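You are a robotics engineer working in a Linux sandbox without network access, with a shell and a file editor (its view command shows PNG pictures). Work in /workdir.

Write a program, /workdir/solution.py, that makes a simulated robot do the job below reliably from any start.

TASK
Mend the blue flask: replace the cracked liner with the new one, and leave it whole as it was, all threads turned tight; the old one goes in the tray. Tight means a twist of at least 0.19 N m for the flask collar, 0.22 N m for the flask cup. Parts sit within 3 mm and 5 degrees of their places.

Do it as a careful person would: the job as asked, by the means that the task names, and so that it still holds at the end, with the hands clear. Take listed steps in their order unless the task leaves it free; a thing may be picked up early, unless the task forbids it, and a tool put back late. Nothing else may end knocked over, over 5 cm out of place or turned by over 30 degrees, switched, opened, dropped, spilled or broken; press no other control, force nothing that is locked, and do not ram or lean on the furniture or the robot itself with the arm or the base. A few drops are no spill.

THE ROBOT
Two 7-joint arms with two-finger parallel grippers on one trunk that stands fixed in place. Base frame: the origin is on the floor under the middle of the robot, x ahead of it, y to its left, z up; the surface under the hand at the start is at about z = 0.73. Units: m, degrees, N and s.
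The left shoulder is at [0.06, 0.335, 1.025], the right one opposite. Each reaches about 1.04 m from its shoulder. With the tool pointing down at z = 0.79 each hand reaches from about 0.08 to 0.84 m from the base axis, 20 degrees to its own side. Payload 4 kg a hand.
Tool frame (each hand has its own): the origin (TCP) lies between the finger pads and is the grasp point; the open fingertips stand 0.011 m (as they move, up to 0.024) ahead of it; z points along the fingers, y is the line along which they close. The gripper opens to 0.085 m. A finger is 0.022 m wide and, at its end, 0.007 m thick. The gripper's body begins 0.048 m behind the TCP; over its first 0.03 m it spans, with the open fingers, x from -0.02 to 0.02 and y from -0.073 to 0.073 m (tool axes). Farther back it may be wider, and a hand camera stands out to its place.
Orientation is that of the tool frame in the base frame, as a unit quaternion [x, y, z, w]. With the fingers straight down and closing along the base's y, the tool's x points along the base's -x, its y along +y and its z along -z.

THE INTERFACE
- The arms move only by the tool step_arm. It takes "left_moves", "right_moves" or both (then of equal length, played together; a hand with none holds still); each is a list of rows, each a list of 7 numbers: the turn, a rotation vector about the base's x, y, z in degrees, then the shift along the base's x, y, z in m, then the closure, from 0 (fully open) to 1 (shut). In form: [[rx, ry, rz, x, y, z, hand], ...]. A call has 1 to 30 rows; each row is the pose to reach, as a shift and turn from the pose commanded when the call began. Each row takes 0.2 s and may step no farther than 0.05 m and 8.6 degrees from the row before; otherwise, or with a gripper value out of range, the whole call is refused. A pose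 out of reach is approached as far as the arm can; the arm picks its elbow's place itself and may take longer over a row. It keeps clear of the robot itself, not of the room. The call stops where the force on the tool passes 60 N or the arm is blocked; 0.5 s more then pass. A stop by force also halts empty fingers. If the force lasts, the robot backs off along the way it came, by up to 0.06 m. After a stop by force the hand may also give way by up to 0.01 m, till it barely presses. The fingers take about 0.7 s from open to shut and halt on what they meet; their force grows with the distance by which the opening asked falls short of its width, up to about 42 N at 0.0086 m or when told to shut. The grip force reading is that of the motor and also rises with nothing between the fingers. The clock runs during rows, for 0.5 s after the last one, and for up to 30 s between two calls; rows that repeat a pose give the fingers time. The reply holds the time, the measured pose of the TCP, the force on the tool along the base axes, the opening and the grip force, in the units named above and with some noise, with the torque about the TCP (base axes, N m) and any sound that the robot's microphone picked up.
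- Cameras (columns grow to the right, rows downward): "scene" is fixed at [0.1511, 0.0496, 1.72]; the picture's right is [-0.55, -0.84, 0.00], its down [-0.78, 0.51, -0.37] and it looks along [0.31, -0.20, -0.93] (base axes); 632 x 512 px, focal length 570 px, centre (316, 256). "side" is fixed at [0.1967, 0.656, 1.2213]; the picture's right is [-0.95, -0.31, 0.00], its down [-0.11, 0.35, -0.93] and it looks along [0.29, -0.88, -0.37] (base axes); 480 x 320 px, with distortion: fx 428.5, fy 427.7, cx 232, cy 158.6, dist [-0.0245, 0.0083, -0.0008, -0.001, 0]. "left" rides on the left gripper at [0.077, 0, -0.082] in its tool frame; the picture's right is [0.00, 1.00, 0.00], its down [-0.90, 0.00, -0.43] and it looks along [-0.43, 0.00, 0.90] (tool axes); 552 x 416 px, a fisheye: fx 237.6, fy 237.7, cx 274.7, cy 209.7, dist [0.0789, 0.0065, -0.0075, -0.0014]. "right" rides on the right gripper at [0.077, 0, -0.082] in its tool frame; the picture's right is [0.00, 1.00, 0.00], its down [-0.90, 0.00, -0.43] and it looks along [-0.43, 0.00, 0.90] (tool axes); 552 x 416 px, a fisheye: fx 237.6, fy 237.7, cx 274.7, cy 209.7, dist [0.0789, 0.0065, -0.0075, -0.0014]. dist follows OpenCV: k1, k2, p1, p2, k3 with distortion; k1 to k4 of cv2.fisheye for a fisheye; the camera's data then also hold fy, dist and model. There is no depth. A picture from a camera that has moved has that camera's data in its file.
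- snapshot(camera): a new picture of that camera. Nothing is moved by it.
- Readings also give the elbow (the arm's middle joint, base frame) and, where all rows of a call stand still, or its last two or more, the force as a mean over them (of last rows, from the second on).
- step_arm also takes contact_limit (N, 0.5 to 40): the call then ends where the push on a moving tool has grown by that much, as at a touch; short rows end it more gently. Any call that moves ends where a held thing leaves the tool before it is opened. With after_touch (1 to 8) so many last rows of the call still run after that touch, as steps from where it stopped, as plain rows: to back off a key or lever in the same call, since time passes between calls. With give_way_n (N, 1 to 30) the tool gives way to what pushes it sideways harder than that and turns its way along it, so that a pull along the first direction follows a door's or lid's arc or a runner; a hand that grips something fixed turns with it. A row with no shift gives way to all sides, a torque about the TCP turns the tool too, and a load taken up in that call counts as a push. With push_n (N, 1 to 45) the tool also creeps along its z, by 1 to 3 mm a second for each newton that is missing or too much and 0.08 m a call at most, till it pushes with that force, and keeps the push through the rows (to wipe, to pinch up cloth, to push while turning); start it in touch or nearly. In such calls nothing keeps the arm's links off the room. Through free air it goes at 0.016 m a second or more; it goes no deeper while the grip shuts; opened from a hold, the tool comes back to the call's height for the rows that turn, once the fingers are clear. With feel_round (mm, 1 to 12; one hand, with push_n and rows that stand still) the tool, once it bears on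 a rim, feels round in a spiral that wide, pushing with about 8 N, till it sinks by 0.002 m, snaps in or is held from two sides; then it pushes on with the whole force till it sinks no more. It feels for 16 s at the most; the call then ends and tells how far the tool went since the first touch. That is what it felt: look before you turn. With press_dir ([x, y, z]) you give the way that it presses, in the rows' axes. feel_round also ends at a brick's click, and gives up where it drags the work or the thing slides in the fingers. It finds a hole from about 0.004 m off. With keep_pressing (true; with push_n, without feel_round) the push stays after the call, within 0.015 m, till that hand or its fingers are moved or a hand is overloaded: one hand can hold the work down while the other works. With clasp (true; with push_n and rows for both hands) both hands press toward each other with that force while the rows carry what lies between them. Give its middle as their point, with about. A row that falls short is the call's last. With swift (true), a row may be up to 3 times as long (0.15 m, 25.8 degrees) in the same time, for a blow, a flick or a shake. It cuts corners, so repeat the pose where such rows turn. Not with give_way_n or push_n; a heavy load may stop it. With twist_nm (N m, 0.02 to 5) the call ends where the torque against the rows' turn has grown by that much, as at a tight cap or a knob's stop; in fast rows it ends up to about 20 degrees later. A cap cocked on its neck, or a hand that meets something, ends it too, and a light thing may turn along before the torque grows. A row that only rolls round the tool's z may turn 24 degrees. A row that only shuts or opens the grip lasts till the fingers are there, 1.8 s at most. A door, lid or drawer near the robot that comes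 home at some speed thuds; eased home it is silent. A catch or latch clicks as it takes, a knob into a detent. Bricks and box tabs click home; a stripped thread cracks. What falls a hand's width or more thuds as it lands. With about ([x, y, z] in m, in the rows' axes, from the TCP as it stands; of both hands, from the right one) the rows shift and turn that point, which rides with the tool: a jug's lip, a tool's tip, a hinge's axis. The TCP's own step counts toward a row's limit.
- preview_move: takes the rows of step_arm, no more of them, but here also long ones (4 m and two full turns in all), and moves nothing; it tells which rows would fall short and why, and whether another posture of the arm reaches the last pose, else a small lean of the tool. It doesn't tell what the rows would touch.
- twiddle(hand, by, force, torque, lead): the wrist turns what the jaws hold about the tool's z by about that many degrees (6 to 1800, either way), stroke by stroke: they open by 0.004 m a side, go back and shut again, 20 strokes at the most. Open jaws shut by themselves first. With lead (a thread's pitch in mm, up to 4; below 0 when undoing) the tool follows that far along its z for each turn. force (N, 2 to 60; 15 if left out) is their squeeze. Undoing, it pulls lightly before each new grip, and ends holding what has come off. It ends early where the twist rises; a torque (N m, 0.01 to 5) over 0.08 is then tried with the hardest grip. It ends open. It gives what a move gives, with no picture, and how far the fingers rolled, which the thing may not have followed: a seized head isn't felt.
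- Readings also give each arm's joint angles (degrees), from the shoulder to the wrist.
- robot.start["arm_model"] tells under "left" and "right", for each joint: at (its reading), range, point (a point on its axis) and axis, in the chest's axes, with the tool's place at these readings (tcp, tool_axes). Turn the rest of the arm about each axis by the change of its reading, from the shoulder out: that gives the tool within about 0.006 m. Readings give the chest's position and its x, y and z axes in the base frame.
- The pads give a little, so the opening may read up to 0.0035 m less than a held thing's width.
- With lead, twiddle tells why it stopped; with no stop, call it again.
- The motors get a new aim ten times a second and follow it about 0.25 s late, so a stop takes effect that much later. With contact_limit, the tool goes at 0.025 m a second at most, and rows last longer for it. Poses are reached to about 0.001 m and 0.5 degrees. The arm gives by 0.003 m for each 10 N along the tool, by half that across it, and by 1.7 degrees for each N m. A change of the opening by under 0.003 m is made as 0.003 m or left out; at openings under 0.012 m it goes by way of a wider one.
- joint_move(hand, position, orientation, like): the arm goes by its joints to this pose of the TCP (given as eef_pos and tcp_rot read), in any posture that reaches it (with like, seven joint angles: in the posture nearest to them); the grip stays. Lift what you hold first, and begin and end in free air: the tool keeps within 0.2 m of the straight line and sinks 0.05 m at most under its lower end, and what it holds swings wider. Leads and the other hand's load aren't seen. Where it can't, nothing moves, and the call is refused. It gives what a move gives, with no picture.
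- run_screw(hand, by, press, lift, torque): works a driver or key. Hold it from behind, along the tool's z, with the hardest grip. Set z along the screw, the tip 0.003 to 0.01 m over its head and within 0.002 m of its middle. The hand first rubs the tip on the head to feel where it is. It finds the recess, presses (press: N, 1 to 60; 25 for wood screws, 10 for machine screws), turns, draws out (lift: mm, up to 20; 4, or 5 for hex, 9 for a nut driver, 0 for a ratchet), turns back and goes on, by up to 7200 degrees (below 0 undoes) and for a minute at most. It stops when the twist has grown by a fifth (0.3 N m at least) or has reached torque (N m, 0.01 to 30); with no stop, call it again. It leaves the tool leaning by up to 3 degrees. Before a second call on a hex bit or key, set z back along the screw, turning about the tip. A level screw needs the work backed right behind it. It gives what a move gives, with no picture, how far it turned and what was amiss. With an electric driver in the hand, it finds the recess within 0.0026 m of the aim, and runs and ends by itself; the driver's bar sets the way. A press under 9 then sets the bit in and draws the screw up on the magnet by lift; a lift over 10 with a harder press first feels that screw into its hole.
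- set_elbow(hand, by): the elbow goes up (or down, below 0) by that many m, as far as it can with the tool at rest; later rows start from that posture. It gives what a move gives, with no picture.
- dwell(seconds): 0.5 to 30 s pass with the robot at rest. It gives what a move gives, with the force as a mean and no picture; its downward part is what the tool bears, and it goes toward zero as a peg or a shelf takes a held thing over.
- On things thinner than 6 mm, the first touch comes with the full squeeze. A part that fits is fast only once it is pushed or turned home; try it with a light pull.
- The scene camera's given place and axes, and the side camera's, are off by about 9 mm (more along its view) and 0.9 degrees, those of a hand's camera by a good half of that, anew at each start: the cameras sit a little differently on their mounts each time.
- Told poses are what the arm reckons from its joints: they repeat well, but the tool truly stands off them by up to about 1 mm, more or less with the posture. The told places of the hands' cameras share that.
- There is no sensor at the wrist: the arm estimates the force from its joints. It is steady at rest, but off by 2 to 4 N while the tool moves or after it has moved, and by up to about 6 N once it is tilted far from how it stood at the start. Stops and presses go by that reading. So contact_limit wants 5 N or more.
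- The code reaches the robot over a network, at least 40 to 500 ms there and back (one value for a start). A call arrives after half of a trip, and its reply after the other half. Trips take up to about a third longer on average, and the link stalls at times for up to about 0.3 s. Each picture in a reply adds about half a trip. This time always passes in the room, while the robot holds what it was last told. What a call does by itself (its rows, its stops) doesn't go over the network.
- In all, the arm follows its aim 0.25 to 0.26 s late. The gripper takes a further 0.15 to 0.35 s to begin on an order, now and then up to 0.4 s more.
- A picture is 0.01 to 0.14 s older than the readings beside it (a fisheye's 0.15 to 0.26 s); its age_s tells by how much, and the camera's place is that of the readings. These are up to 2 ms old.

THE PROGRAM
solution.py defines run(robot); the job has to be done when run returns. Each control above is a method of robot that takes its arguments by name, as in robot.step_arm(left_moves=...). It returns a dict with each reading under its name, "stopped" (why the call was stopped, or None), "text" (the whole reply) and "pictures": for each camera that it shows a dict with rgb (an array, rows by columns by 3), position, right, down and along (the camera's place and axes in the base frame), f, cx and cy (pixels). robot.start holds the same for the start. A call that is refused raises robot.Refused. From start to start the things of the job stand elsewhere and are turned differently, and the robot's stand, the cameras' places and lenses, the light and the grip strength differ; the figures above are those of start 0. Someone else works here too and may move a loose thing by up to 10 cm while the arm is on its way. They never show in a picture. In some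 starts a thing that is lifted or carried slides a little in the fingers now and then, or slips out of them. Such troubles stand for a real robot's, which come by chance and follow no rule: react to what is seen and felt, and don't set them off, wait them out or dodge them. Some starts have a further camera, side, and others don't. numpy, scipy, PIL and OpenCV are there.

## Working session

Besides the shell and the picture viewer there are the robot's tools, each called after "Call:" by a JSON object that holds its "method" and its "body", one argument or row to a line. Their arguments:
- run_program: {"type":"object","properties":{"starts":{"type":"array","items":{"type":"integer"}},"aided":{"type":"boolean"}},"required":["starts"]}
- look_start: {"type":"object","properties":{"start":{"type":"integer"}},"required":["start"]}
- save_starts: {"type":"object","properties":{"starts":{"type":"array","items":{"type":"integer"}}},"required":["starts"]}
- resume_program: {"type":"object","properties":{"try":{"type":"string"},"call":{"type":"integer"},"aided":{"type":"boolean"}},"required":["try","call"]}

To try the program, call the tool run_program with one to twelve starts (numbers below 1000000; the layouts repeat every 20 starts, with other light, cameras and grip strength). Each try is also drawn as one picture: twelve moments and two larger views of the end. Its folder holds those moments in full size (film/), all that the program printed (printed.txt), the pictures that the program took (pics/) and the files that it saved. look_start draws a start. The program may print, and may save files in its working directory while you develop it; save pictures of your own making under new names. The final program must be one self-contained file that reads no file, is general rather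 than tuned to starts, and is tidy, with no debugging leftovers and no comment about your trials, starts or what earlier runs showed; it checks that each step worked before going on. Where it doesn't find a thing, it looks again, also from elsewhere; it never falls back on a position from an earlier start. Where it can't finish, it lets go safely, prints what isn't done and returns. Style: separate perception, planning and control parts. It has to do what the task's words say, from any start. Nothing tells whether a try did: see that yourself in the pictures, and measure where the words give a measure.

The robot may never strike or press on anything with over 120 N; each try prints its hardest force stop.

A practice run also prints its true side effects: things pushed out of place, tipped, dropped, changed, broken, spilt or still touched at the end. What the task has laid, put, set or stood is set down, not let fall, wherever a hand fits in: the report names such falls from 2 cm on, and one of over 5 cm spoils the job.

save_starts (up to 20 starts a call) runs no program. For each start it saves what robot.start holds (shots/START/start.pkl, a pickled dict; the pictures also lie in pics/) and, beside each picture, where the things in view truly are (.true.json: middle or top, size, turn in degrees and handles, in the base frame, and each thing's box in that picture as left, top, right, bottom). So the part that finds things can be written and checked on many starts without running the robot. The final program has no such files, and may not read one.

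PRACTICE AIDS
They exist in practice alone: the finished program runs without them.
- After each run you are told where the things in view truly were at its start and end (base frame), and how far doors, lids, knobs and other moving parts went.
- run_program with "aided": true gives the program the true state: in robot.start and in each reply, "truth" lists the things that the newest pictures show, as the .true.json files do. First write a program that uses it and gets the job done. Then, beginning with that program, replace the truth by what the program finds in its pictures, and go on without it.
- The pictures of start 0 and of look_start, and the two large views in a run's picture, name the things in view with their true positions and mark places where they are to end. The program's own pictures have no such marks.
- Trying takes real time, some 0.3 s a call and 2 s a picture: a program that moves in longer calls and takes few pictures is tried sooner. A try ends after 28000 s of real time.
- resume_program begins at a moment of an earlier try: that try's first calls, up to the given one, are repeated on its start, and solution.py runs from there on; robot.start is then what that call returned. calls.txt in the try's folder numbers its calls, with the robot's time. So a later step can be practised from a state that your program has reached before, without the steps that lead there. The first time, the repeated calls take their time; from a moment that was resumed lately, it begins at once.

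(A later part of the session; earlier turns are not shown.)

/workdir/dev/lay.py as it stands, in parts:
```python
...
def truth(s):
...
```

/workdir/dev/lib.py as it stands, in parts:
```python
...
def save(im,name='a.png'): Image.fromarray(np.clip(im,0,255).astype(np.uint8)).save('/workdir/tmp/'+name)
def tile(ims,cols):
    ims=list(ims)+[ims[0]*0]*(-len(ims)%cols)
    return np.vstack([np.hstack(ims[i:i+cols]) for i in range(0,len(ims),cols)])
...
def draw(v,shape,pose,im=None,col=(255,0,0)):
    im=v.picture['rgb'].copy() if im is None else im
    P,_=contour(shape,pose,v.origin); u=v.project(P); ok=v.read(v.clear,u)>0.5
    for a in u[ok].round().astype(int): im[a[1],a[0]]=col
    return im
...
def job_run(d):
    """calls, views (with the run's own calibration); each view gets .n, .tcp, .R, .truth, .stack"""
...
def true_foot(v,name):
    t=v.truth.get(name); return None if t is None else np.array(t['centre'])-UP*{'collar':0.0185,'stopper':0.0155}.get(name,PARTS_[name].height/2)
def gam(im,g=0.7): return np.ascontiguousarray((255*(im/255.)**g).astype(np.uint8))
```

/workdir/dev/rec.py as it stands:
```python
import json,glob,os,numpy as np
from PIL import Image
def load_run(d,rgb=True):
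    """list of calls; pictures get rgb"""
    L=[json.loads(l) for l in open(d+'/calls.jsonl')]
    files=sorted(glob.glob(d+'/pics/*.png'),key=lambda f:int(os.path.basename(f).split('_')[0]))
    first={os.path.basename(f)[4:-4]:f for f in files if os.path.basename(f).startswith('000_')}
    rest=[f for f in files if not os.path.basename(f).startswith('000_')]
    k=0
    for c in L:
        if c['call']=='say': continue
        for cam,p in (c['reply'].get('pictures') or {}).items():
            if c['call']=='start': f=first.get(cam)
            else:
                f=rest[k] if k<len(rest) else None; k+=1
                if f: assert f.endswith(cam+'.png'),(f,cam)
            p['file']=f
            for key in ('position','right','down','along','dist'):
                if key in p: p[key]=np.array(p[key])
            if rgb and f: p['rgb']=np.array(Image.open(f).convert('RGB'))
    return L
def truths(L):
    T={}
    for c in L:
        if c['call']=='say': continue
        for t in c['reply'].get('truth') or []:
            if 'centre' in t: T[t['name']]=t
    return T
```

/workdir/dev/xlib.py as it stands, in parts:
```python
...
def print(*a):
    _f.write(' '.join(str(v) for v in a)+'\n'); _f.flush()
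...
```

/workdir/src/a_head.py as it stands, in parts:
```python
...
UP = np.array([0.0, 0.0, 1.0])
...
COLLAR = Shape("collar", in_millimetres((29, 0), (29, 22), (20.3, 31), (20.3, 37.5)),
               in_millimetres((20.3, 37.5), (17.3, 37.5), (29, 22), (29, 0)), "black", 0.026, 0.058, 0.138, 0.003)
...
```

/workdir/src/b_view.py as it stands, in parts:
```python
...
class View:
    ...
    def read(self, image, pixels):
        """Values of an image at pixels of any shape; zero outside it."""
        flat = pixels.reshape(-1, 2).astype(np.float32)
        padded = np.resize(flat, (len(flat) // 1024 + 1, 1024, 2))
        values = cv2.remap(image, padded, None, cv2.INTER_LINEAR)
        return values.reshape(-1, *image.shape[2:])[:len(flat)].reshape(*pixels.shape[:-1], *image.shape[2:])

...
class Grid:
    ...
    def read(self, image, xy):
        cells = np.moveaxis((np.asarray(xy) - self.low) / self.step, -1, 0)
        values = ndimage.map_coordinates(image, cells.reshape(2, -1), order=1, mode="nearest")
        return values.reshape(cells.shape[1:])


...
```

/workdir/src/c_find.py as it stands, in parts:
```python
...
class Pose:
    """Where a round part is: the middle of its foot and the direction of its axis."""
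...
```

Call:
{"method": "run_program", "body": {
  "starts": [180,181,182,183,184,185,186,187,188,189,190,191],
  "aided": true
}}

```text
start 180: the program ran to its end; ended at 2739 s after 1322 calls; force stops 0; side effects: none; picture: runs/022_start180/film.png
truly, at the start (base frame, m): flask casing middle [0.593, -0.05, 0.805], turned -63.0 degrees; new liner middle [0.469, 0.129, 0.817], turned -103.0 degrees; flask cup middle [0.593, -0.05, 0.896], turned -63.0 degrees; tray top [0.515, -0.29, 0.734], turned -90.0 degrees; tray middle [0.515, -0.29, 0.745], turned -90.0 degrees; lemon box middle [0.565, 0.305, 0.739], turned -4.0 degrees
truly, at the end (base frame, m): flask casing middle [0.592, -0.067, 0.805], turned -62.0 degrees; new liner middle [0.593, -0.067, 0.825], turned -83.0 degrees; flask stopper middle [0.46, -0.002, 0.745], turned -51.0 degrees; flask collar middle [0.38, -0.16, 0.748], turned 59.0 degrees; flask cup middle [0.459, -0.1, 0.77], turned 132.0 degrees; cracked liner middle [0.518, -0.292, 0.821], turned 5.0 degrees; tray top [0.515, -0.29, 0.734], turned -90.0 degrees; tray middle [0.515, -0.29, 0.745], turned -90.0 degrees; lemon box middle [0.565, 0.305, 0.739], turned -4.0 degrees; teal mailer right inner wall middle [0.445, 0.408, 0.731], turned to -0.0 degrees (shut 90.0, open 0.0); teal mailer right wall top middle [0.445, 0.435, 0.731], turned to -0.0 degrees (shut 90.0, open 0.0); lime box middle [0.585, 0.385, 0.739], turned 3.0 degrees; teal mailer right outer wall middle [0.445, 0.462, 0.731], turned to -0.0 degrees (shut 90.0, open 0.0); teal mailer right front ear middle [0.373, 0.469, 0.731], turned to -0.0 degrees (shut 90.0, open 0.0)
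truly, parts that move: teal mailer right inner wall turns from 90 (shut) to 0 (open) degrees: -0 at the start, -0 to -0 on the way, -0 at the end; teal mailer right wall top turns from 90 (shut) to 0 (open) degrees: -0 at the start, -0 to -0 on the way, -0 at the end; teal mailer right outer wall turns from 90 (shut) to 0 (open) degrees: -0 at the start, -0 to -0 on the way, -0 at the end; teal mailer right front ear turns from 90 (shut) to 0 (open) degrees: -0 at the start, -0 to -0 on the way, -0 at the end; teal mailer right back ear turns from 90 (shut) to 0 (open) degrees: 0 at the start, 0 to 0 on the way, 0 at the end; teal mailer right lid wing turns from 90 (shut) to 0 (open) degrees: 0 at the start, 0 to 0 on the way, 0 at the end
Trouble: the collar has not gone all the way down.
Trouble: the flask does not look as it should.
Trouble: the collar has not gone all the way down.
Trouble: the flask does not look as it should.
Trouble: the collar has not gone all the way down.
Trouble: the flask does not look as it should.
Trouble: the collar has not gone all the way down.
Trouble: the flask does not look as it should.
Trouble: the collar has not gone all the way down.
Trouble: the flask does not look as it should.
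Trouble: the collar has not gone all the way down.
Trouble: the flask does not look as it should.
Not done: the collar is not known to be in place on the flask.
Not done: the stopper is not known to be in place on the flask.
Not done: the cup is not known to be in place on the flask.
Not done: the cracked liner is not known to be in the tray.

start 181: the program ran to its end; ended at 591 s after 310 calls; force stops 0; side effects: none; picture: runs/022_start181/film.png
truly, at the start (base frame, m): flask casing middle [0.311, 0.143, 0.805], turned -142.0 degrees; new liner middle [0.428, 0.115, 0.817], turned -56.0 degrees; flask cup middle [0.311, 0.143, 0.896], turned -142.0 degrees; tray top [0.464, -0.04, 0.734], turned 83.0 degrees; lemon box middle [0.465, 0.405, 0.739], turned -4.0 degrees; lime box middle [0.485, 0.485, 0.739], turned 3.0 degrees; teal mailer right lid wing middle [0.493, 0.577, 0.731], turned to 0.0 degrees (shut 90.0, open 0.0); teal mailer right inner wall middle [0.345, 0.508, 0.731], turned to -0.0 degrees (shut 90.0, open 0.0); teal mailer right back ear middle [0.417, 0.569, 0.731], turned to 0.0 degrees (shut 90.0, open 0.0); tray middle [0.464, -0.04, 0.745], turned 83.0 degrees; teal mailer right wall top middle [0.345, 0.535, 0.731], turned to -0.0 degrees (shut 90.0, open 0.0); teal mailer right outer wall middle [0.345, 0.562, 0.731], turned to -0.0 degrees (shut 90.0, open 0.0)
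truly, at the end (base frame, m): flask casing middle [0.311, 0.143, 0.805], turned -143.0 degrees; new liner middle [0.311, 0.143, 0.825], turned -144.0 degrees; flask cup middle [0.311, 0.143, 0.896], turned -52.0 degrees; cracked liner middle [0.466, -0.039, 0.821], turned -74.0 degrees; tray top [0.464, -0.04, 0.734], turned 83.0 degrees; lemon box middle [0.465, 0.405, 0.739], turned -4.0 degrees; teal mailer right inner wall middle [0.345, 0.508, 0.731], turned to -0.0 degrees (shut 90.0, open 0.0); teal mailer right wall top middle [0.345, 0.535, 0.731], turned to -0.0 degrees (shut 90.0, open 0.0); lime box middle [0.485, 0.485, 0.739], turned 3.0 degrees; teal mailer right outer wall middle [0.345, 0.562, 0.731], turned to -0.0 degrees (shut 90.0, open 0.0); teal mailer right front ear middle [0.273, 0.569, 0.731], turned to -0.0 degrees (shut 90.0, open 0.0); teal mailer right back ear middle [0.417, 0.569, 0.731], turned to 0.0 degrees (shut 90.0, open 0.0); tray middle [0.464, -0.04, 0.745], turned 83.0 degrees
truly, parts that move: teal mailer right lid wing turns from 90 (shut) to 0 (open) degrees: 0 at the start, 0 to 0 on the way, 0 at the end; teal mailer right inner wall turns from 90 (shut) to 0 (open) degrees: -0 at the start, -0 to -0 on the way, -0 at the end; teal mailer right back ear turns from 90 (shut) to 0 (open) degrees: 0 at the start, 0 to 0 on the way, 0 at the end; teal mailer right wall top turns from 90 (shut) to 0 (open) degrees: -0 at the start, -0 to -0 on the way, -0 at the end; teal mailer right outer wall turns from 90 (shut) to 0 (open) degrees: -0 at the start, -0 to -0 on the way, -0 at the end; teal mailer right front ear turns from 90 (shut) to 0 (open) degrees: -0 at the start, -0 to -0 on the way, -0 at the end; teal mailer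 front wall turns from 90 (shut) to 0 (open) degrees: 0 at the start, 0 to 0 on the way, 0 at the end; teal mailer back wall turns from 90 (shut) to 0 (open) degrees: -0 at the start, -0 to -0 on the way, -0 at the end
Done: the flask is mended and the cracked liner is in the tray.

start 182: the program ran to its end; ended at 844 s after 475 calls; force stops 0; side effects: none; picture: runs/022_start182/film.png
truly, at the start (base frame, m): flask casing middle [0.514, 0.096, 0.805], turned -117.0 degrees; new liner middle [0.464, 0.196, 0.817], turned -163.0 degrees; flask cup middle [0.514, 0.096, 0.896], turned -117.0 degrees; tray top [0.415, -0.19, 0.734], turned -90.0 degrees; tray middle [0.415, -0.19, 0.745], turned -90.0 degrees
truly, at the end (base frame, m): flask casing middle [0.516, 0.097, 0.805], turned -111.0 degrees; new liner middle [0.516, 0.097, 0.825], turned 161.0 degrees; flask cup middle [0.516, 0.097, 0.896], turned -17.0 degrees; cracked liner middle [0.417, -0.191, 0.821], turned 65.0 degrees; tray top [0.415, -0.19, 0.734], turned -90.0 degrees; lemon box middle [0.465, 0.405, 0.739], turned -4.0 degrees; leaflet middle [0.75, 0.125, 0.863], turned -96.0 degrees; tray middle [0.415, -0.19, 0.745], turned -90.0 degrees; lime box middle [0.485, 0.485, 0.739], turned 3.0 degrees; teal mailer right inner wall middle [0.345, 0.508, 0.731], turned to -0.0 degrees (shut 90.0, open 0.0); teal mailer right wall top middle [0.345, 0.535, 0.731], turned to -0.0 degrees (shut 90.0, open 0.0); teal mailer right back ear middle [0.417, 0.569, 0.731], turned to 0.0 degrees (shut 90.0, open 0.0); teal mailer right lid wing middle [0.493, 0.577, 0.731], turned to 0.0 degrees (shut 90.0, open 0.0)
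truly, parts that move: teal mailer right inner wall turns from 90 (shut) to 0 (open) degrees: -0 at the start, -0 to -0 on the way, -0 at the end; teal mailer right wall top turns from 90 (shut) to 0 (open) degrees: -0 at the start, -0 to -0 on the way, -0 at the end; teal mailer right back ear turns from 90 (shut) to 0 (open) degrees: 0 at the start, 0 to 0 on the way, 0 at the end; teal mailer right lid wing turns from 90 (shut) to 0 (open) degrees: 0 at the start, 0 to 0 on the way, 0 at the end; teal mailer right outer wall turns from 90 (shut) to 0 (open) degrees: -0 at the start, -0 to -0 on the way, -0 at the end; teal mailer right front ear turns from 90 (shut) to 0 (open) degrees: -0 at the start, -0 to -0 on the way, -0 at the end
Trouble: the cup has slipped out of the right hand.
Trouble: the flask has tilted in the left hand.
Done: the flask is mended and the cracked liner is in the tray.

start 183: the program ran to its end; ended at 633 s after 310 calls; force stops 0; side effects: none; picture: runs/022_start183/film.png
truly, at the start (base frame, m): flask casing middle [0.468, -0.076, 0.805], turned -37.0 degrees; new liner middle [0.589, -0.082, 0.817], turned -54.0 degrees; flask cup middle [0.468, -0.076, 0.896], turned -37.0 degrees; tray top [0.465, -0.29, 0.734], turned -90.0 degrees; leaflet middle [0.755, 0.014, 0.863], turned -88.0 degrees; lemon box middle [0.515, 0.305, 0.739], turned -4.0 degrees; tray middle [0.465, -0.29, 0.745], turned -90.0 degrees
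truly, at the end (base frame, m): flask casing middle [0.468, -0.075, 0.805], turned -38.0 degrees; new liner middle [0.468, -0.076, 0.825], turned -139.0 degrees; flask cup middle [0.468, -0.075, 0.896], turned 57.0 degrees; cracked liner middle [0.467, -0.294, 0.821], turned 26.0 degrees; tray top [0.465, -0.29, 0.734], turned -90.0 degrees; leaflet middle [0.755, 0.014, 0.863], turned -88.0 degrees; tray middle [0.465, -0.29, 0.745], turned -90.0 degrees; lemon box middle [0.515, 0.305, 0.739], turned -4.0 degrees; lime box middle [0.535, 0.385, 0.739], turned 3.0 degrees
truly, parts that move: teal mailer right inner wall turns from 90 (shut) to 0 (open) degrees: -0 at the start, -0 to -0 on the way, -0 at the end; teal mailer right wall top turns from 90 (shut) to 0 (open) degrees: -0 at the start, -0 to -0 on the way, -0 at the end; teal mailer right outer wall turns from 90 (shut) to 0 (open) degrees: -0 at the start, -0 to -0 on the way, -0 at the end; teal mailer right back ear turns from 90 (shut) to 0 (open) degrees: 0 at the start, 0 to 0 on the way, 0 at the end; teal mailer right front ear turns from 90 (shut) to 0 (open) degrees: -0 at the start, -0 to -0 on the way, -0 at the end; teal mailer right lid wing turns from 90 (shut) to 0 (open) degrees: 0 at the start, 0 to 0 on the way, 0 at the end
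Done: the flask is mended and the cracked liner is in the tray.

start 184: the program ran to its end; ended at 777 s after 396 calls; force stops 0; side effects: none; picture: runs/022_start184/film.png
truly, at the start (base frame, m): flask casing middle [0.604, 0.167, 0.805], turned -80.0 degrees; new liner middle [0.696, 0.273, 0.817], turned -92.0 degrees; flask cup middle [0.604, 0.167, 0.896], turned -80.0 degrees; tray top [0.477, -0.038, 0.734], turned -168.0 degrees; tray middle [0.477, -0.038, 0.745], turned -168.0 degrees
truly, at the end (base frame, m): flask casing middle [0.603, 0.167, 0.805], turned -89.0 degrees; new liner middle [0.603, 0.168, 0.825], turned 137.0 degrees; flask cup middle [0.603, 0.167, 0.896], turned 19.0 degrees; cracked liner middle [0.475, -0.038, 0.821], turned -11.0 degrees; tray top [0.477, -0.038, 0.734], turned -168.0 degrees; lemon box middle [0.565, 0.405, 0.739], turned -4.0 degrees; lime box middle [0.585, 0.485, 0.739], turned 3.0 degrees; teal mailer right inner wall middle [0.445, 0.508, 0.731], turned to -0.0 degrees (shut 90.0, open 0.0); teal mailer right wall top middle [0.445, 0.535, 0.731], turned to -0.0 degrees (shut 90.0, open 0.0); teal mailer right back ear middle [0.517, 0.569, 0.731], turned to 0.0 degrees (shut 90.0, open 0.0); teal mailer right lid wing middle [0.593, 0.577, 0.731], turned to 0.0 degrees (shut 90.0, open 0.0); teal mailer right outer wall middle [0.445, 0.562, 0.731], turned to -0.0 degrees (shut 90.0, open 0.0); tray middle [0.477, -0.038, 0.745], turned -168.0 degrees; teal mailer right front ear middle [0.373, 0.569, 0.731], turned to -0.0 degrees (shut 90.0, open 0.0)
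truly, parts that move: teal mailer right inner wall turns from 90 (shut) to 0 (open) degrees: -0 at the start, -0 to -0 on the way, -0 at the end; teal mailer right wall top turns from 90 (shut) to 0 (open) degrees: -0 at the start, -0 to -0 on the way, -0 at the end; teal mailer right lid wing turns from 90 (shut) to 0 (open) degrees: 0 at the start, 0 to 0 on the way, 0 at the end; teal mailer right back ear turns from 90 (shut) to 0 (open) degrees: 0 at the start, 0 to 0 on the way, 0 at the end; teal mailer right outer wall turns from 90 (shut) to 0 (open) degrees: -0 at the start, -0 to -0 on the way, -0 at the end; teal mailer tuck flap turns from 90 (shut) to 0 (open) degrees: -0 at the start, -0 to -0 on the way, -0 at the end; teal mailer lid turns from 90 (shut) to 0 (open) degrees: -0 at the start, -0 to -0 on the way, -0 at the end; teal mailer right front ear turns from 90 (shut) to 0 (open) degrees: -0 at the start, -0 to -0 on the way, -0 at the end
Done: the flask is mended and the cracked liner is in the tray.

start 185: the program ran to its end; ended at 887 s after 414 calls; force stops 0; side effects: none; picture: runs/022_start185/film.png
truly, at the start (base frame, m): flask casing middle [0.453, 0.132, 0.805], turned -162.0 degrees; new liner middle [0.33, 0.096, 0.817], turned -113.0 degrees; flask cup middle [0.453, 0.132, 0.896], turned -162.0 degrees; tray top [0.415, -0.19, 0.734], turned -90.0 degrees; lemon box middle [0.465, 0.405, 0.739], turned -4.0 degrees; lime box middle [0.485, 0.485, 0.739], turned 3.0 degrees; tray middle [0.415, -0.19, 0.745], turned -90.0 degrees; teal mailer right inner wall middle [0.345, 0.508, 0.731], turned to -0.0 degrees (shut 90.0, open 0.0); teal mailer right wall top middle [0.345, 0.535, 0.731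], turned to -0.0 degrees (shut 90.0, open 0.0); leaflet middle [0.672, 0.068, 0.863], turned -96.0 degrees
truly, at the end (base frame, m): flask casing middle [0.454, 0.131, 0.805], turned -169.0 degrees; new liner middle [0.454, 0.131, 0.825], turned 137.0 degrees; flask cup middle [0.454, 0.131, 0.896], turned -79.0 degrees; cracked liner middle [0.418, -0.191, 0.821], turned -4.0 degrees; tray top [0.415, -0.19, 0.734], turned -90.0 degrees; lemon box middle [0.465, 0.405, 0.739], turned -4.0 degrees; leaflet middle [0.672, 0.068, 0.863], turned -96.0 degrees; lime box middle [0.485, 0.485, 0.739], turned 3.0 degrees; tray middle [0.415, -0.19, 0.745], turned -90.0 degrees; teal mailer right inner wall middle [0.345, 0.508, 0.731], turned to -0.0 degrees (shut 90.0, open 0.0); teal mailer right wall top middle [0.345, 0.535, 0.731], turned to -0.0 degrees (shut 90.0, open 0.0); teal mailer right outer wall middle [0.345, 0.562, 0.731], turned to -0.0 degrees (shut 90.0, open 0.0); teal mailer right front ear middle [0.273, 0.569, 0.731], turned to -0.0 degrees (shut 90.0, open 0.0)
truly, parts that move: teal mailer right inner wall turns from 90 (shut) to 0 (open) degrees: -0 at the start, -0 to -0 on the way, -0 at the end; teal mailer right wall top turns from 90 (shut) to 0 (open) degrees: -0 at the start, -0 to -0 on the way, -0 at the end; teal mailer right back ear turns from 90 (shut) to 0 (open) degrees: 0 at the start, 0 to 0 on the way, 0 at the end; teal mailer right outer wall turns from 90 (shut) to 0 (open) degrees: -0 at the start, -0 to -0 on the way, -0 at the end; teal mailer right lid wing turns from 90 (shut) to 0 (open) degrees: 0 at the start, 0 to 0 on the way, 0 at the end; teal mailer right front ear turns from 90 (shut) to 0 (open) degrees: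 -0 at the start, -0 to -0 on the way, -0 at the end
Done: the flask is mended and the cracked liner is in the tray.

start 186: the program ran to its end; ended at 684 s after 332 calls; force stops 0; side effects: none; picture: runs/022_start186/film.png
truly, at the start (base frame, m): flask casing middle [0.438, 0.033, 0.805], turned -127.0 degrees; new liner middle [0.569, 0.217, 0.817], turned -35.0 degrees; flask cup middle [0.438, 0.033, 0.896], turned -127.0 degrees; tray top [0.565, -0.24, 0.734], turned -90.0 degrees
truly, at the end (base frame, m): flask casing middle [0.435, 0.033, 0.805], turned -134.0 degrees; new liner middle [0.435, 0.033, 0.825], turned -97.0 degrees; flask cup middle [0.435, 0.033, 0.896], turned -43.0 degrees; cracked liner middle [0.568, -0.241, 0.821], turned -66.0 degrees; tray top [0.565, -0.24, 0.734], turned -90.0 degrees; lemon box middle [0.615, 0.355, 0.739], turned -4.0 degrees; tray middle [0.565, -0.24, 0.745], turned -90.0 degrees; teal mailer right inner wall middle [0.495, 0.458, 0.731], turned to -0.0 degrees (shut 90.0, open 0.0); teal mailer right wall top middle [0.495, 0.485, 0.731], turned to -0.0 degrees (shut 90.0, open 0.0); lime box middle [0.635, 0.435, 0.739], turned 3.0 degrees
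truly, parts that move: teal mailer right inner wall turns from 90 (shut) to 0 (open) degrees: -0 at the start, -0 to -0 on the way, -0 at the end; teal mailer right wall top turns from 90 (shut) to 0 (open) degrees: -0 at the start, -0 to -0 on the way, -0 at the end; teal mailer right outer wall turns from 90 (shut) to 0 (open) degrees: -0 at the start, -0 to -0 on the way, -0 at the end; teal mailer right back ear turns from 90 (shut) to 0 (open) degrees: 0 at the start, 0 to 0 on the way, 0 at the end; teal mailer right front ear turns from 90 (shut) to 0 (open) degrees: -0 at the start, -0 to -0 on the way, -0 at the end; teal mailer right lid wing turns from 90 (shut) to 0 (open) degrees: 0 at the start, 0 to 0 on the way, 0 at the end; teal mailer back wall turns from 90 (shut) to 0 (open) degrees: -0 at the start, -0 to -0 on the way, -0 at the end
Done: the flask is mended and the cracked liner is in the tray.

start 187: the program ran to its end; ended at 592 s after 325 calls; force stops 0; side effects: none; picture: runs/022_start187/film.png
truly, at the start (base frame, m): flask casing middle [0.494, 0.02, 0.805], turned -11.0 degrees; new liner middle [0.4, 0.175, 0.817], turned -158.0 degrees; flask cup middle [0.494, 0.02, 0.896], turned -11.0 degrees; tray top [0.415, -0.19, 0.734], turned -90.0 degrees; lemon box middle [0.465, 0.405, 0.739], turned -4.0 degrees; tray middle [0.415, -0.19, 0.745], turned -90.0 degrees; lime box middle [0.485, 0.485, 0.739], turned 3.0 degrees; leaflet middle [0.716, 0.073, 0.863], turned -91.0 degrees; teal mailer right inner wall middle [0.345, 0.508, 0.731], turned to -0.0 degrees (shut 90.0, open 0.0)
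truly, at the end (base frame, m): flask casing middle [0.494, 0.022, 0.805], turned -9.0 degrees; new liner middle [0.494, 0.022, 0.825], turned 73.0 degrees; flask cup middle [0.494, 0.022, 0.896], turned 83.0 degrees; cracked liner middle [0.417, -0.192, 0.821], turned 63.0 degrees; tray top [0.415, -0.19, 0.734], turned -90.0 degrees; leaflet middle [0.716, 0.073, 0.863], turned -91.0 degrees; tray middle [0.415, -0.19, 0.745], turned -90.0 degrees; lemon box middle [0.465, 0.405, 0.739], turned -4.0 degrees; lime box middle [0.485, 0.485, 0.739], turned 3.0 degrees
truly, parts that move: teal mailer right inner wall turns from 90 (shut) to 0 (open) degrees: -0 at the start, -0 to -0 on the way, -0 at the end; teal mailer right wall top turns from 90 (shut) to 0 (open) degrees: -0 at the start, -0 to -0 on the way, -0 at the end; teal mailer right outer wall turns from 90 (shut) to 0 (open) degrees: -0 at the start, -0 to -0 on the way, -0 at the end; teal mailer right back ear turns from 90 (shut) to 0 (open) degrees: 0 at the start, 0 to 0 on the way, 0 at the end; teal mailer right lid wing turns from 90 (shut) to 0 (open) degrees: 0 at the start, 0 to 0 on the way, 0 at the end
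Done: the flask is mended and the cracked liner is in the tray.

start 188: the program ran to its end; ended at 613 s after 338 calls; force stops 0; side effects: none; picture: runs/022_start188/film.png
truly, at the start (base frame, m): flask casing middle [0.36, 0.012, 0.805], turned -123.0 degrees; new liner middle [0.416, 0.187, 0.817], turned 169.0 degrees; flask cup middle [0.36, 0.012, 0.896], turned -123.0 degrees; tray top [0.415, -0.19, 0.734], turned -90.0 degrees; tray middle [0.415, -0.19, 0.745], turned -90.0 degrees; leaflet middle [0.739, -0.095, 0.863], turned -83.0 degrees
truly, at the end (base frame, m): flask casing middle [0.359, 0.013, 0.805], turned -119.0 degrees; new liner middle [0.358, 0.012, 0.825], turned 132.0 degrees; flask cup middle [0.359, 0.013, 0.896], turned -49.0 degrees; cracked liner middle [0.413, -0.192, 0.821], turned -56.0 degrees; tray top [0.415, -0.19, 0.734], turned -90.0 degrees; tray middle [0.415, -0.19, 0.745], turned -90.0 degrees; lemon box middle [0.465, 0.405, 0.739], turned -4.0 degrees; lime box middle [0.485, 0.485, 0.739], turned 3.0 degrees
truly, parts that move: teal mailer right inner wall turns from 90 (shut) to 0 (open) degrees: -0 at the start, -0 to -0 on the way, -0 at the end; teal mailer right wall top turns from 90 (shut) to 0 (open) degrees: -0 at the start, -0 to -0 on the way, -0 at the end; teal mailer right outer wall turns from 90 (shut) to 0 (open) degrees: -0 at the start, -0 to -0 on the way, -0 at the end; teal mailer right back ear turns from 90 (shut) to 0 (open) degrees: 0 at the start, 0 to 0 on the way, 0 at the end; teal mailer right lid wing turns from 90 (shut) to 0 (open) degrees: 0 at the start, 0 to 0 on the way, 0 at the end; teal mailer right front ear turns from 90 (shut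) to 0 (open) degrees: -0 at the start, -0 to -0 on the way, -0 at the end
Done: the flask is mended and the cracked liner is in the tray.

start 189: the program ran to its end; ended at 843 s after 387 calls; force stops 0; side effects: none; picture: runs/022_start189/film.png
truly, at the start (base frame, m): flask casing middle [0.416, 0.104, 0.805], turned -72.0 degrees; new liner middle [0.551, 0.118, 0.817], turned -117.0 degrees; flask cup middle [0.416, 0.104, 0.896], turned -72.0 degrees; tray top [0.515, -0.19, 0.734], turned -90.0 degrees; tray middle [0.515, -0.19, 0.745], turned -90.0 degrees; lemon box middle [0.565, 0.405, 0.739], turned -4.0 degrees; lime box middle [0.585, 0.485, 0.739], turned 3.0 degrees; teal mailer right inner wall middle [0.445, 0.508, 0.731], turned to -0.0 degrees (shut 90.0, open 0.0); teal mailer right wall top middle [0.445, 0.535, 0.731], turned to -0.0 degrees (shut 90.0, open 0.0)
truly, at the end (base frame, m): flask casing middle [0.415, 0.108, 0.805], turned 47.0 degrees; new liner middle [0.414, 0.108, 0.825], turned 153.0 degrees; flask cup middle [0.415, 0.108, 0.896], turned -155.0 degrees; cracked liner middle [0.517, -0.19, 0.821], turned -148.0 degrees; lemon box middle [0.565, 0.405, 0.739], turned -4.0 degrees; tray middle [0.515, -0.19, 0.745], turned -90.0 degrees; teal mailer right inner wall middle [0.445, 0.508, 0.731], turned to -0.0 degrees (shut 90.0, open 0.0); teal mailer right wall top middle [0.445, 0.535, 0.731], turned to -0.0 degrees (shut 90.0, open 0.0); lime box middle [0.585, 0.485, 0.739], turned 3.0 degrees; teal mailer right outer wall middle [0.445, 0.562, 0.731], turned to -0.0 degrees (shut 90.0, open 0.0); teal mailer right front ear middle [0.373, 0.569, 0.731], turned to -0.0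 degrees (shut 90.0, open 0.0)
truly, parts that move: teal mailer right inner wall turns from 90 (shut) to 0 (open) degrees: -0 at the start, -0 to -0 on the way, -0 at the end; teal mailer right wall top turns from 90 (shut) to 0 (open) degrees: -0 at the start, -0 to -0 on the way, -0 at the end; teal mailer right outer wall turns from 90 (shut) to 0 (open) degrees: -0 at the start, -0 to -0 on the way, -0 at the end; teal mailer right front ear turns from 90 (shut) to 0 (open) degrees: -0 at the start, -0 to -0 on the way, -0 at the end; teal mailer right back ear turns from 90 (shut) to 0 (open) degrees: 0 at the start, 0 to 0 on the way, 0 at the end; teal mailer right lid wing turns from 90 (shut) to 0 (open) degrees: 0 at the start, 0 to 0 on the way, 0 at the end
Trouble: the flask has tilted in the left hand.
Done: the flask is mended and the cracked liner is in the tray.

start 190: the program ran to its end; ended at 3851 s after 1980 calls; force stops 0; side effects: none; picture: runs/022_start190/film.png
truly, at the start (base frame, m): flask casing middle [0.385, 0.064, 0.805], turned -71.0 degrees; new liner middle [0.482, 0.164, 0.817], turned -47.0 degrees; flask cup middle [0.385, 0.064, 0.896], turned -71.0 degrees; tray top [0.468, -0.137, 0.734], turned -27.0 degrees; lemon box middle [0.465, 0.305, 0.739], turned -4.0 degrees; lime box middle [0.485, 0.385, 0.739], turned 3.0 degrees; teal mailer right inner wall middle [0.345, 0.408, 0.731], turned to -0.0 degrees (shut 90.0, open 0.0)
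truly, at the end (base frame, m): flask casing middle [0.416, 0.057, 0.805], turned -64.0 degrees; new liner middle [0.415, 0.057, 0.825], turned -98.0 degrees; flask stopper middle [0.26, 0.018, 0.745], turned 58.0 degrees; flask collar middle [0.416, 0.057, 0.887], turned -155.0 degrees; flask cup middle [0.319, -0.06, 0.77], turned 73.0 degrees; cracked liner middle [0.468, -0.139, 0.821], turned -7.0 degrees; tray top [0.468, -0.137, 0.734], turned -27.0 degrees; lemon box middle [0.465, 0.305, 0.739], turned -4.0 degrees; tray middle [0.468, -0.137, 0.745], turned -27.0 degrees; lime box middle [0.485, 0.385, 0.739], turned 3.0 degrees; teal mailer right inner wall middle [0.345, 0.408, 0.731], turned to -0.0 degrees (shut 90.0, open 0.0); teal mailer right wall top middle [0.345, 0.435, 0.731], turned to -0.0 degrees (shut 90.0, open 0.0); teal mailer right back ear middle [0.417, 0.469, 0.731], turned to 0.0 degrees (shut 90.0, open 0.0); teal mailer right outer wall middle [0.345, 0.462, 0.731], turned to -0.0 degrees (shut 90.0, open 0.0)
truly, parts that move: teal mailer right inner wall turns from 90 (shut) to 0 (open) degrees: -0 at the start, -0 to -0 on the way, -0 at the end; teal mailer right wall top turns from 90 (shut) to 0 (open) degrees: -0 at the start, -0 to -0 on the way, -0 at the end; teal mailer right back ear turns from 90 (shut) to 0 (open) degrees: 0 at the start, 0 to 0 on the way, 0 at the end; teal mailer right outer wall turns from 90 (shut) to 0 (open) degrees: -0 at the start, -0 to -0 on the way, -0 at the end; teal mailer right lid wing turns from 90 (shut) to 0 (open) degrees: 0 at the start, 0 to 0 on the way, 0 at the end; teal mailer right front ear turns from 90 (shut) to 0 (open) degrees: -0 at the start, -0 to -0 on the way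, -0 at the end; teal mailer lid turns from 90 (shut) to 0 (open) degrees: -0 at the start, -0 to -0 on the way, -0 at the end; teal mailer back wall turns from 90 (shut) to 0 (open) degrees: -0 at the start, -0 to -0 on the way, -0 at the end
Trouble: the collar has not gone all the way down.
Trouble: the collar has not gone all the way down.
Trouble: the collar has not gone all the way down.
Trouble: the collar has not gone all the way down.
Trouble: the collar has not gone all the way down.
Trouble: the collar has not gone all the way down.
Trouble: the collar has not gone all the way down.
Trouble: the collar has not gone all the way down.
Trouble: the collar has not gone all the way down.
Trouble: the collar has not gone all the way down.
Trouble: the collar has not gone all the way down.
Trouble: the collar has not gone all the way down.
Not done: the collar is not known to be in place on the flask.
Not done: the stopper is not known to be in place on the flask.
Not done: the cup is not known to be in place on the flask.
Not done: the cracked liner is not known to be in the tray.

start 191: the program ran to its end; ended at 757 s after 346 calls; force stops 0; side effects: none; picture: runs/022_start191/film.png
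truly, at the start (base frame, m): flask casing middle [0.618, 0.045, 0.805], turned -73.0 degrees; new liner middle [0.496, 0.075, 0.817], turned 47.0 degrees; flask cup middle [0.618, 0.045, 0.896], turned -73.0 degrees; tray top [0.515, -0.19, 0.734], turned -90.0 degrees
truly, at the end (base frame, m): flask casing middle [0.619, 0.045, 0.805], turned -77.0 degrees; new liner middle [0.619, 0.045, 0.825], turned -40.0 degrees; flask cup middle [0.619, 0.045, 0.896], turned 12.0 degrees; cracked liner middle [0.516, -0.194, 0.821], turned 5.0 degrees; tray top [0.515, -0.19, 0.734], turned -90.0 degrees; leaflet middle [0.847, 0.014, 0.863], turned -95.0 degrees; lemon box middle [0.565, 0.405, 0.739], turned -4.0 degrees; tray middle [0.515, -0.19, 0.745], turned -90.0 degrees
truly, parts that move: teal mailer right inner wall turns from 90 (shut) to 0 (open) degrees: -0 at the start, -0 to -0 on the way, -0 at the end; teal mailer right wall top turns from 90 (shut) to 0 (open) degrees: -0 at the start, -0 to -0 on the way, -0 at the end; teal mailer right outer wall turns from 90 (shut) to 0 (open) degrees: -0 at the start, -0 to -0 on the way, -0 at the end; teal mailer right front ear turns from 90 (shut) to 0 (open) degrees: -0 at the start, -0 to -0 on the way, -0 at the end
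Done: the flask is mended and the cracked liner is in the tray.
```

```bash
cd /workdir; for r in 180 190; do echo == $r; python dev/show.py 022_start$r 0 520 | grep -E "height|TROUBLE|TIGHT|seat|scene|flask \[" | cut -c1-160 | head -24; done; python dev/t20.py 022 | cut -c1-150 | grep -v -E "^1(80|90)"; python dev/t20.py 022_start180 | head -3;  python dev/t20.py 022_start190 | head -3
```

```text
== 180
18 27s find flask [((0.52), [0.592, -0.0496])]
18 27s scene ['cracked liner', 'collar', 'stopper', 'cup'] [ 0.592  -0.0496] {'new liner': array([0.47 , 0.128])}
36 71s flask ['cracked liner', 'collar', 'stopper', 'cup'] [ 0.5937 -0.0498] [ 0.5918 -0.0483] 0.48 0.45
37 71s height cup [-0.0001 -0.0023 -0.0018] 0.54
69 145s flask ['cracked liner', 'collar', 'stopper'] [ 0.5924 -0.0483] [ 0.5928 -0.0491] 0.4 0.41
91 185s flask ['cracked liner', 'collar'] [ 0.5929 -0.0483] [ 0.5926 -0.0487] 0.36 0.35
92 185s height collar [-0.0011 -0.0002 -0.0018] 0.18
141 294s flask ['cracked liner'] [ 0.5928 -0.0522] [ 0.589  -0.0455] 0.36 0.39
161 331s flask [] [ 0.5916 -0.0492] [ 0.5928 -0.0504] 0.38 0.37
177 362s seat new liner 0.0058 [0.0001 0.0009]
185 375s flask ['new liner'] [ 0.5888 -0.049 ] [ 0.5896 -0.0508] 0.33 0.33
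202 406s seat collar 0.0084 [0.0001 0.0004]
203 406s height collar [ 0.0001 -0.0008  0.0079] 0.12
205 417s seat collar 0.0004 [-0.0001  0.0033]
240 500s TIGHT at -2
243 503s height collar [-0.0005 -0.0004 -0.003 ] 0.17
243 503s TROUBLE the collar has not gone all the way down
268 555s find flask [((0.29), [0.5894, -0.0483]), ((0.12), [0.5218, -0.2858])]
268 555s scene ['new liner', 'collar'] [ 0.5894 -0.0483] {'cup': array([ 0.4599, -0.0985]), 'stopper': array([ 0.461 , -0.0003]), 'cracked liner': array([ 0.519
286 593s flask ['new liner', 'collar'] [ 0.5907 -0.0474] [ 0.5926 -0.0515] 0.34 0.38
287 593s height collar [-0.0004  0.0008 -0.0051] 0.16
336 701s flask ['new liner'] [ 0.5924 -0.0528] [ 0.5894 -0.0453] 0.36 0.37
336 701s TROUBLE the flask does not look as it should
362 755s find flask [((0.35), [0.5909, -0.0512]), ((0.12), [0.5177, -0.2889])]
== 190
18 26s find flask [((0.46), [0.386, 0.064])]
18 26s scene ['cracked liner', 'collar', 'stopper', 'cup'] [0.386 0.064] {'new liner': array([0.4829, 0.1643])}
30 47s find flask []
53 90s flask ['cracked liner', 'collar', 'stopper', 'cup'] [0.3866 0.0648] [0.3855 0.0648] 0.45 0.45
54 90s height cup [-0.0025  0.0003  0.0025] 0.34
86 166s flask ['cracked liner', 'collar', 'stopper'] [0.3864 0.0648] [0.3868 0.0644] 0.42 0.42
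107 202s flask ['cracked liner', 'collar'] [0.3859 0.0649] [0.3862 0.0649] 0.36 0.4
108 202s height collar [-0.0016  0.0007  0.0006] 0.16
155 301s flask ['cracked liner'] [0.3868 0.0631] [0.3838 0.0657] 0.38 0.42
176 338s flask [] [0.3857 0.0636] [0.3861 0.064 ] 0.41 0.43
193 368s seat new liner 0.0009 [-0.0003  0.0014]
201 381s flask ['new liner'] [0.384  0.0657] [0.3862 0.0627] 0.34 0.39
216 408s seat collar -0.0 [-0.0001  0.    ]
279 508s TIGHT at -9
282 511s height collar [ 0.0015 -0.0009  0.0085] 0.11
282 511s TROUBLE the collar has not gone all the way down
307 560s find flask [((0.27), [0.3866, 0.0638]), ((0.11), [0.4706, -0.1383])]
307 560s scene ['new liner', 'collar'] [0.3866 0.0638] {'cup': array([ 0.3216, -0.059 ]), 'stopper': array([0.2623, 0.0188]), 'cracked liner': array([ 0.47  , -
311 574s find flask [((0.29), [0.3846, 0.0684]), ((0.12), [0.3779, 0.1652]), ((0.1), [0.2948, 0.1232])]
325 597s flask ['new liner', 'collar'] [0.3878 0.065 ] [0.3889 0.065 ] 0.38 0.4
326 597s height collar [ 0.0007 -0.0004  0.0088] 0.12
372 690s flask ['new liner'] [0.3912 0.062 ] [0.3869 0.065 ] 0.34 0.43
388 720s seat collar 0.0073 [-0.0002 -0.    ]
389 720s height collar [ 0.0028 -0.0006  0.0076] 0.18
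181 collar T-3 26(-714) 34(-715) 37(-717) 42(-718) 38(-720) 68(-721) 98(-720) z 0.887
181 cup T-3 27(-539) 37(-540) 103(-540) z 0.896
182 collar T-124 24(-716) 24(-717) 32(-719) 33(-720) 61(-720) 20(-720) 61(-720) z 0.887
182 cup T-7 26(-538) 30(-539) 28(-541) 34(-542) 47(-543) 74(-543) 63(-544) z 0.896
183 collar T-3 38(-720) 80(-720) z 0.887
183 cup T-5 43(-536) 42(-538) 41(-539) 35(-541) 55(-541) 72(-541) 68(-541) z 0.896
184 collar T-27 48(-718) 30(-719) 43(-721) 70(-721) 13(-720) 50(-721) 77(-721) z 0.887
184 cup T-4 56(-533) 28(-534) 41(-536) 26(-537) 23(-539) 50(-540) 89(-539) z 0.896
185 collar T-5 7(-325) 12(-326) 41(-718) 40(-719) 33(-720) 62(-720) 79(-721) z 0.887
185 cup T-21 57(-541) 56(-541) 56(-541) 48(-540) 52(-541) 14(-540) 53(-541) z 0.896
186 collar T-5 15(-719) 32(-719) 71(-720) 89(-721) z 0.887
186 cup T-6 9(-535) 36(-536) 20(-538) 30(-539) 24(-541) 50(-541) 96(-541) z 0.896
187 collar T-1 5(-713) 10(-715) -12(-716) 5(-718) 10(-719) 57(-719) 84(-720) z 0.887
187 cup T-2 40(-539) 45(-540) 56(-541) 100(-541) z 0.896
188 collar T-2 27(-717) 30(-718) 23(-720) 31(-721) 49(-721) 83(-721) z 0.887
188 cup T-4 36(-536) 26(-537) 36(-539) 30(-540) 45(-541) 50(-541) 90(-540) z 0.896
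189 collar T-8 41(-717) 38(-718) 33(-720) 48(-720) 51(-721) 46(-720) 65(-721) z 0.887
189 cup T-7 24(-537) 31(-538) 17(-540) 28(-541) 37(-543) 13(-543) 50(-544) z 0.896
191 collar T-6 37(-717) 42(-718) 41(-720) 38(-721) 62(-721) 65(-721) z 0.887
191 cup T-6 15(-540) 41(-540) 66(-541) 60(-541) z 0.896
180 collar T-2 40(-712) 59(-714) 51(-715) 43(-717) 54(-718) 47(-720) 79(-721) z 0.887
180 collar T-3 41(-714) 42(-715) 34(-717) 26(-718) 45(-720) 73(-720) 91(-720) z 0.887
180 collar T-18 47(-721) 40(-721) 32(-721) 19(-721) 7(-721) 37(-721) 77(-721) z 0.887
190 collar T-9 25(-719) 47(-720) 44(-721) 45(-721) 39(-721) 40(-721) 69(-721) z 0.887
190 collar T-4 10(-118) 8(-120) 8(-121) 7(-123) 12(-124) 40(-719) 80(-719) z 0.887
190 collar T-21 46(-720) 49(-720) 39(-720) 41(-720) 5(-720) 37(-720) 83(-720) z 0.887
```

```bash
cd /workdir; cat > dev/t22.py <<'E'
exec(open('/workdir/dev/lib.py').read())
ims=[]
for r,ns in (('022_start180',(92,243)),('022_start190',(108,282)),('022_start181',None),('022_start184',None)):
  L,V=job_run(r)
  ns=ns or [c['n'] for c in L if c['call']=='say' and c['text'].startswith('height collar')][-1:]
  for v in V:
    if v.n in ns:
        im=gam(v.picture['rgb']); f=true_foot(v,'collar'); print(r,v.n,f,v.truth['casing'].get('tilt'))
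        ims+=[cv2.resize(i[0:190,150:400],None,fx=1.6,fy=1.6) for i in (im,draw(v,COLLAR,Pose(f,UP),im.copy()))]
save(tile(ims,4))
E
python dev/t22.py; for r in runs/022*; do python dev/show.py /workdir/$r | grep -E "height collar" | head -3 | awk '{printf "%s | ", $0}' | cut -c1-200; echo; done
```

```text
022_start180 92 [ 0.59 -0.05  0.87] 0
022_start180 243 [ 0.59 -0.05  0.87] 0
022_start190 108 [0.38 0.06 0.87] 0
022_start190 282 [0.39 0.06 0.87] 0
022_start181 226 [0.31 0.14 0.87] 0
022_start184 292 [0.36 0.16 0.87] 0
92 185s height collar [-0.0011 -0.0002 -0.0018] 0.18 | 203 406s height collar [ 0.0001 -0.0008  0.0079] 0.12 | 243 503s height collar [-0.0005 -0.0004 -0.003 ] 0.17 | 

90 182s height collar [-0.0021 -0.0019 -0.0006] 0.39 | 226 443s height collar [ 0.     -0.0005  0.    ] 0.43 | 

212 385s height collar [-0.0001  0.0014  0.0006] 0.36 | 362 673s height collar [-0.0001  0.0008  0.    ] 0.38 | 

89 184s height collar [-0.0004  0.0004 -0.0006] 0.42 | 218 462s height collar [-0.0011 -0.      0.    ] 0.41 | 

118 239s height collar [-0.0008 -0.0017 -0.0015] 0.26 | 225 467s height collar [0.0008 0.0002 0.0137] 0.22 | 292 587s height collar [-0.0003 -0.0005 -0.0003] 0.41 | 

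100 234s height collar [-0.0021 -0.0015 -0.0012] 0.4 | 201 474s height collar [0.0002 0.0007 0.0134] 0.2 | 252 596s height collar [ 0.0004  0.0004 -0.0003] 0.39 | 

109 224s height collar [-0.0021  0.0011  0.0012] 0.42 | 240 513s height collar [ 0.0002 -0.0002  0.    ] 0.41 | 

107 189s height collar [ 0.0001  0.0004 -0.0018] 0.2 | 240 448s height collar [ 0.0002  0.0001 -0.0003] 0.36 | 

108 195s height collar [-0.0013  0.0005  0.0003] 0.4 | 207 380s height collar [0.0003 0.0008 0.0128] 0.19 | 244 462s height collar [ 0.0005 -0.0011  0.    ] 0.37 | 

148 338s height collar [-0.0002 -0.0001  0.    ] 0.2 | 292 654s height collar [ 0.0004 -0.0008 -0.0003] 0.41 | 

108 202s height collar [-0.0016  0.0007  0.0006] 0.16 | 282 511s height collar [ 0.0015 -0.0009  0.0085] 0.11 | 326 597s height collar [ 0.0007 -0.0004  0.0088] 0.12 | 

116 244s height collar [-0.0021 -0.0009 -0.0009] 0.38 | 215 470s height collar [0.0004 0.0012 0.0134] 0.2 | 252 560s height collar [-0.0004  0.0001  0.    ] 0.35 | 
```

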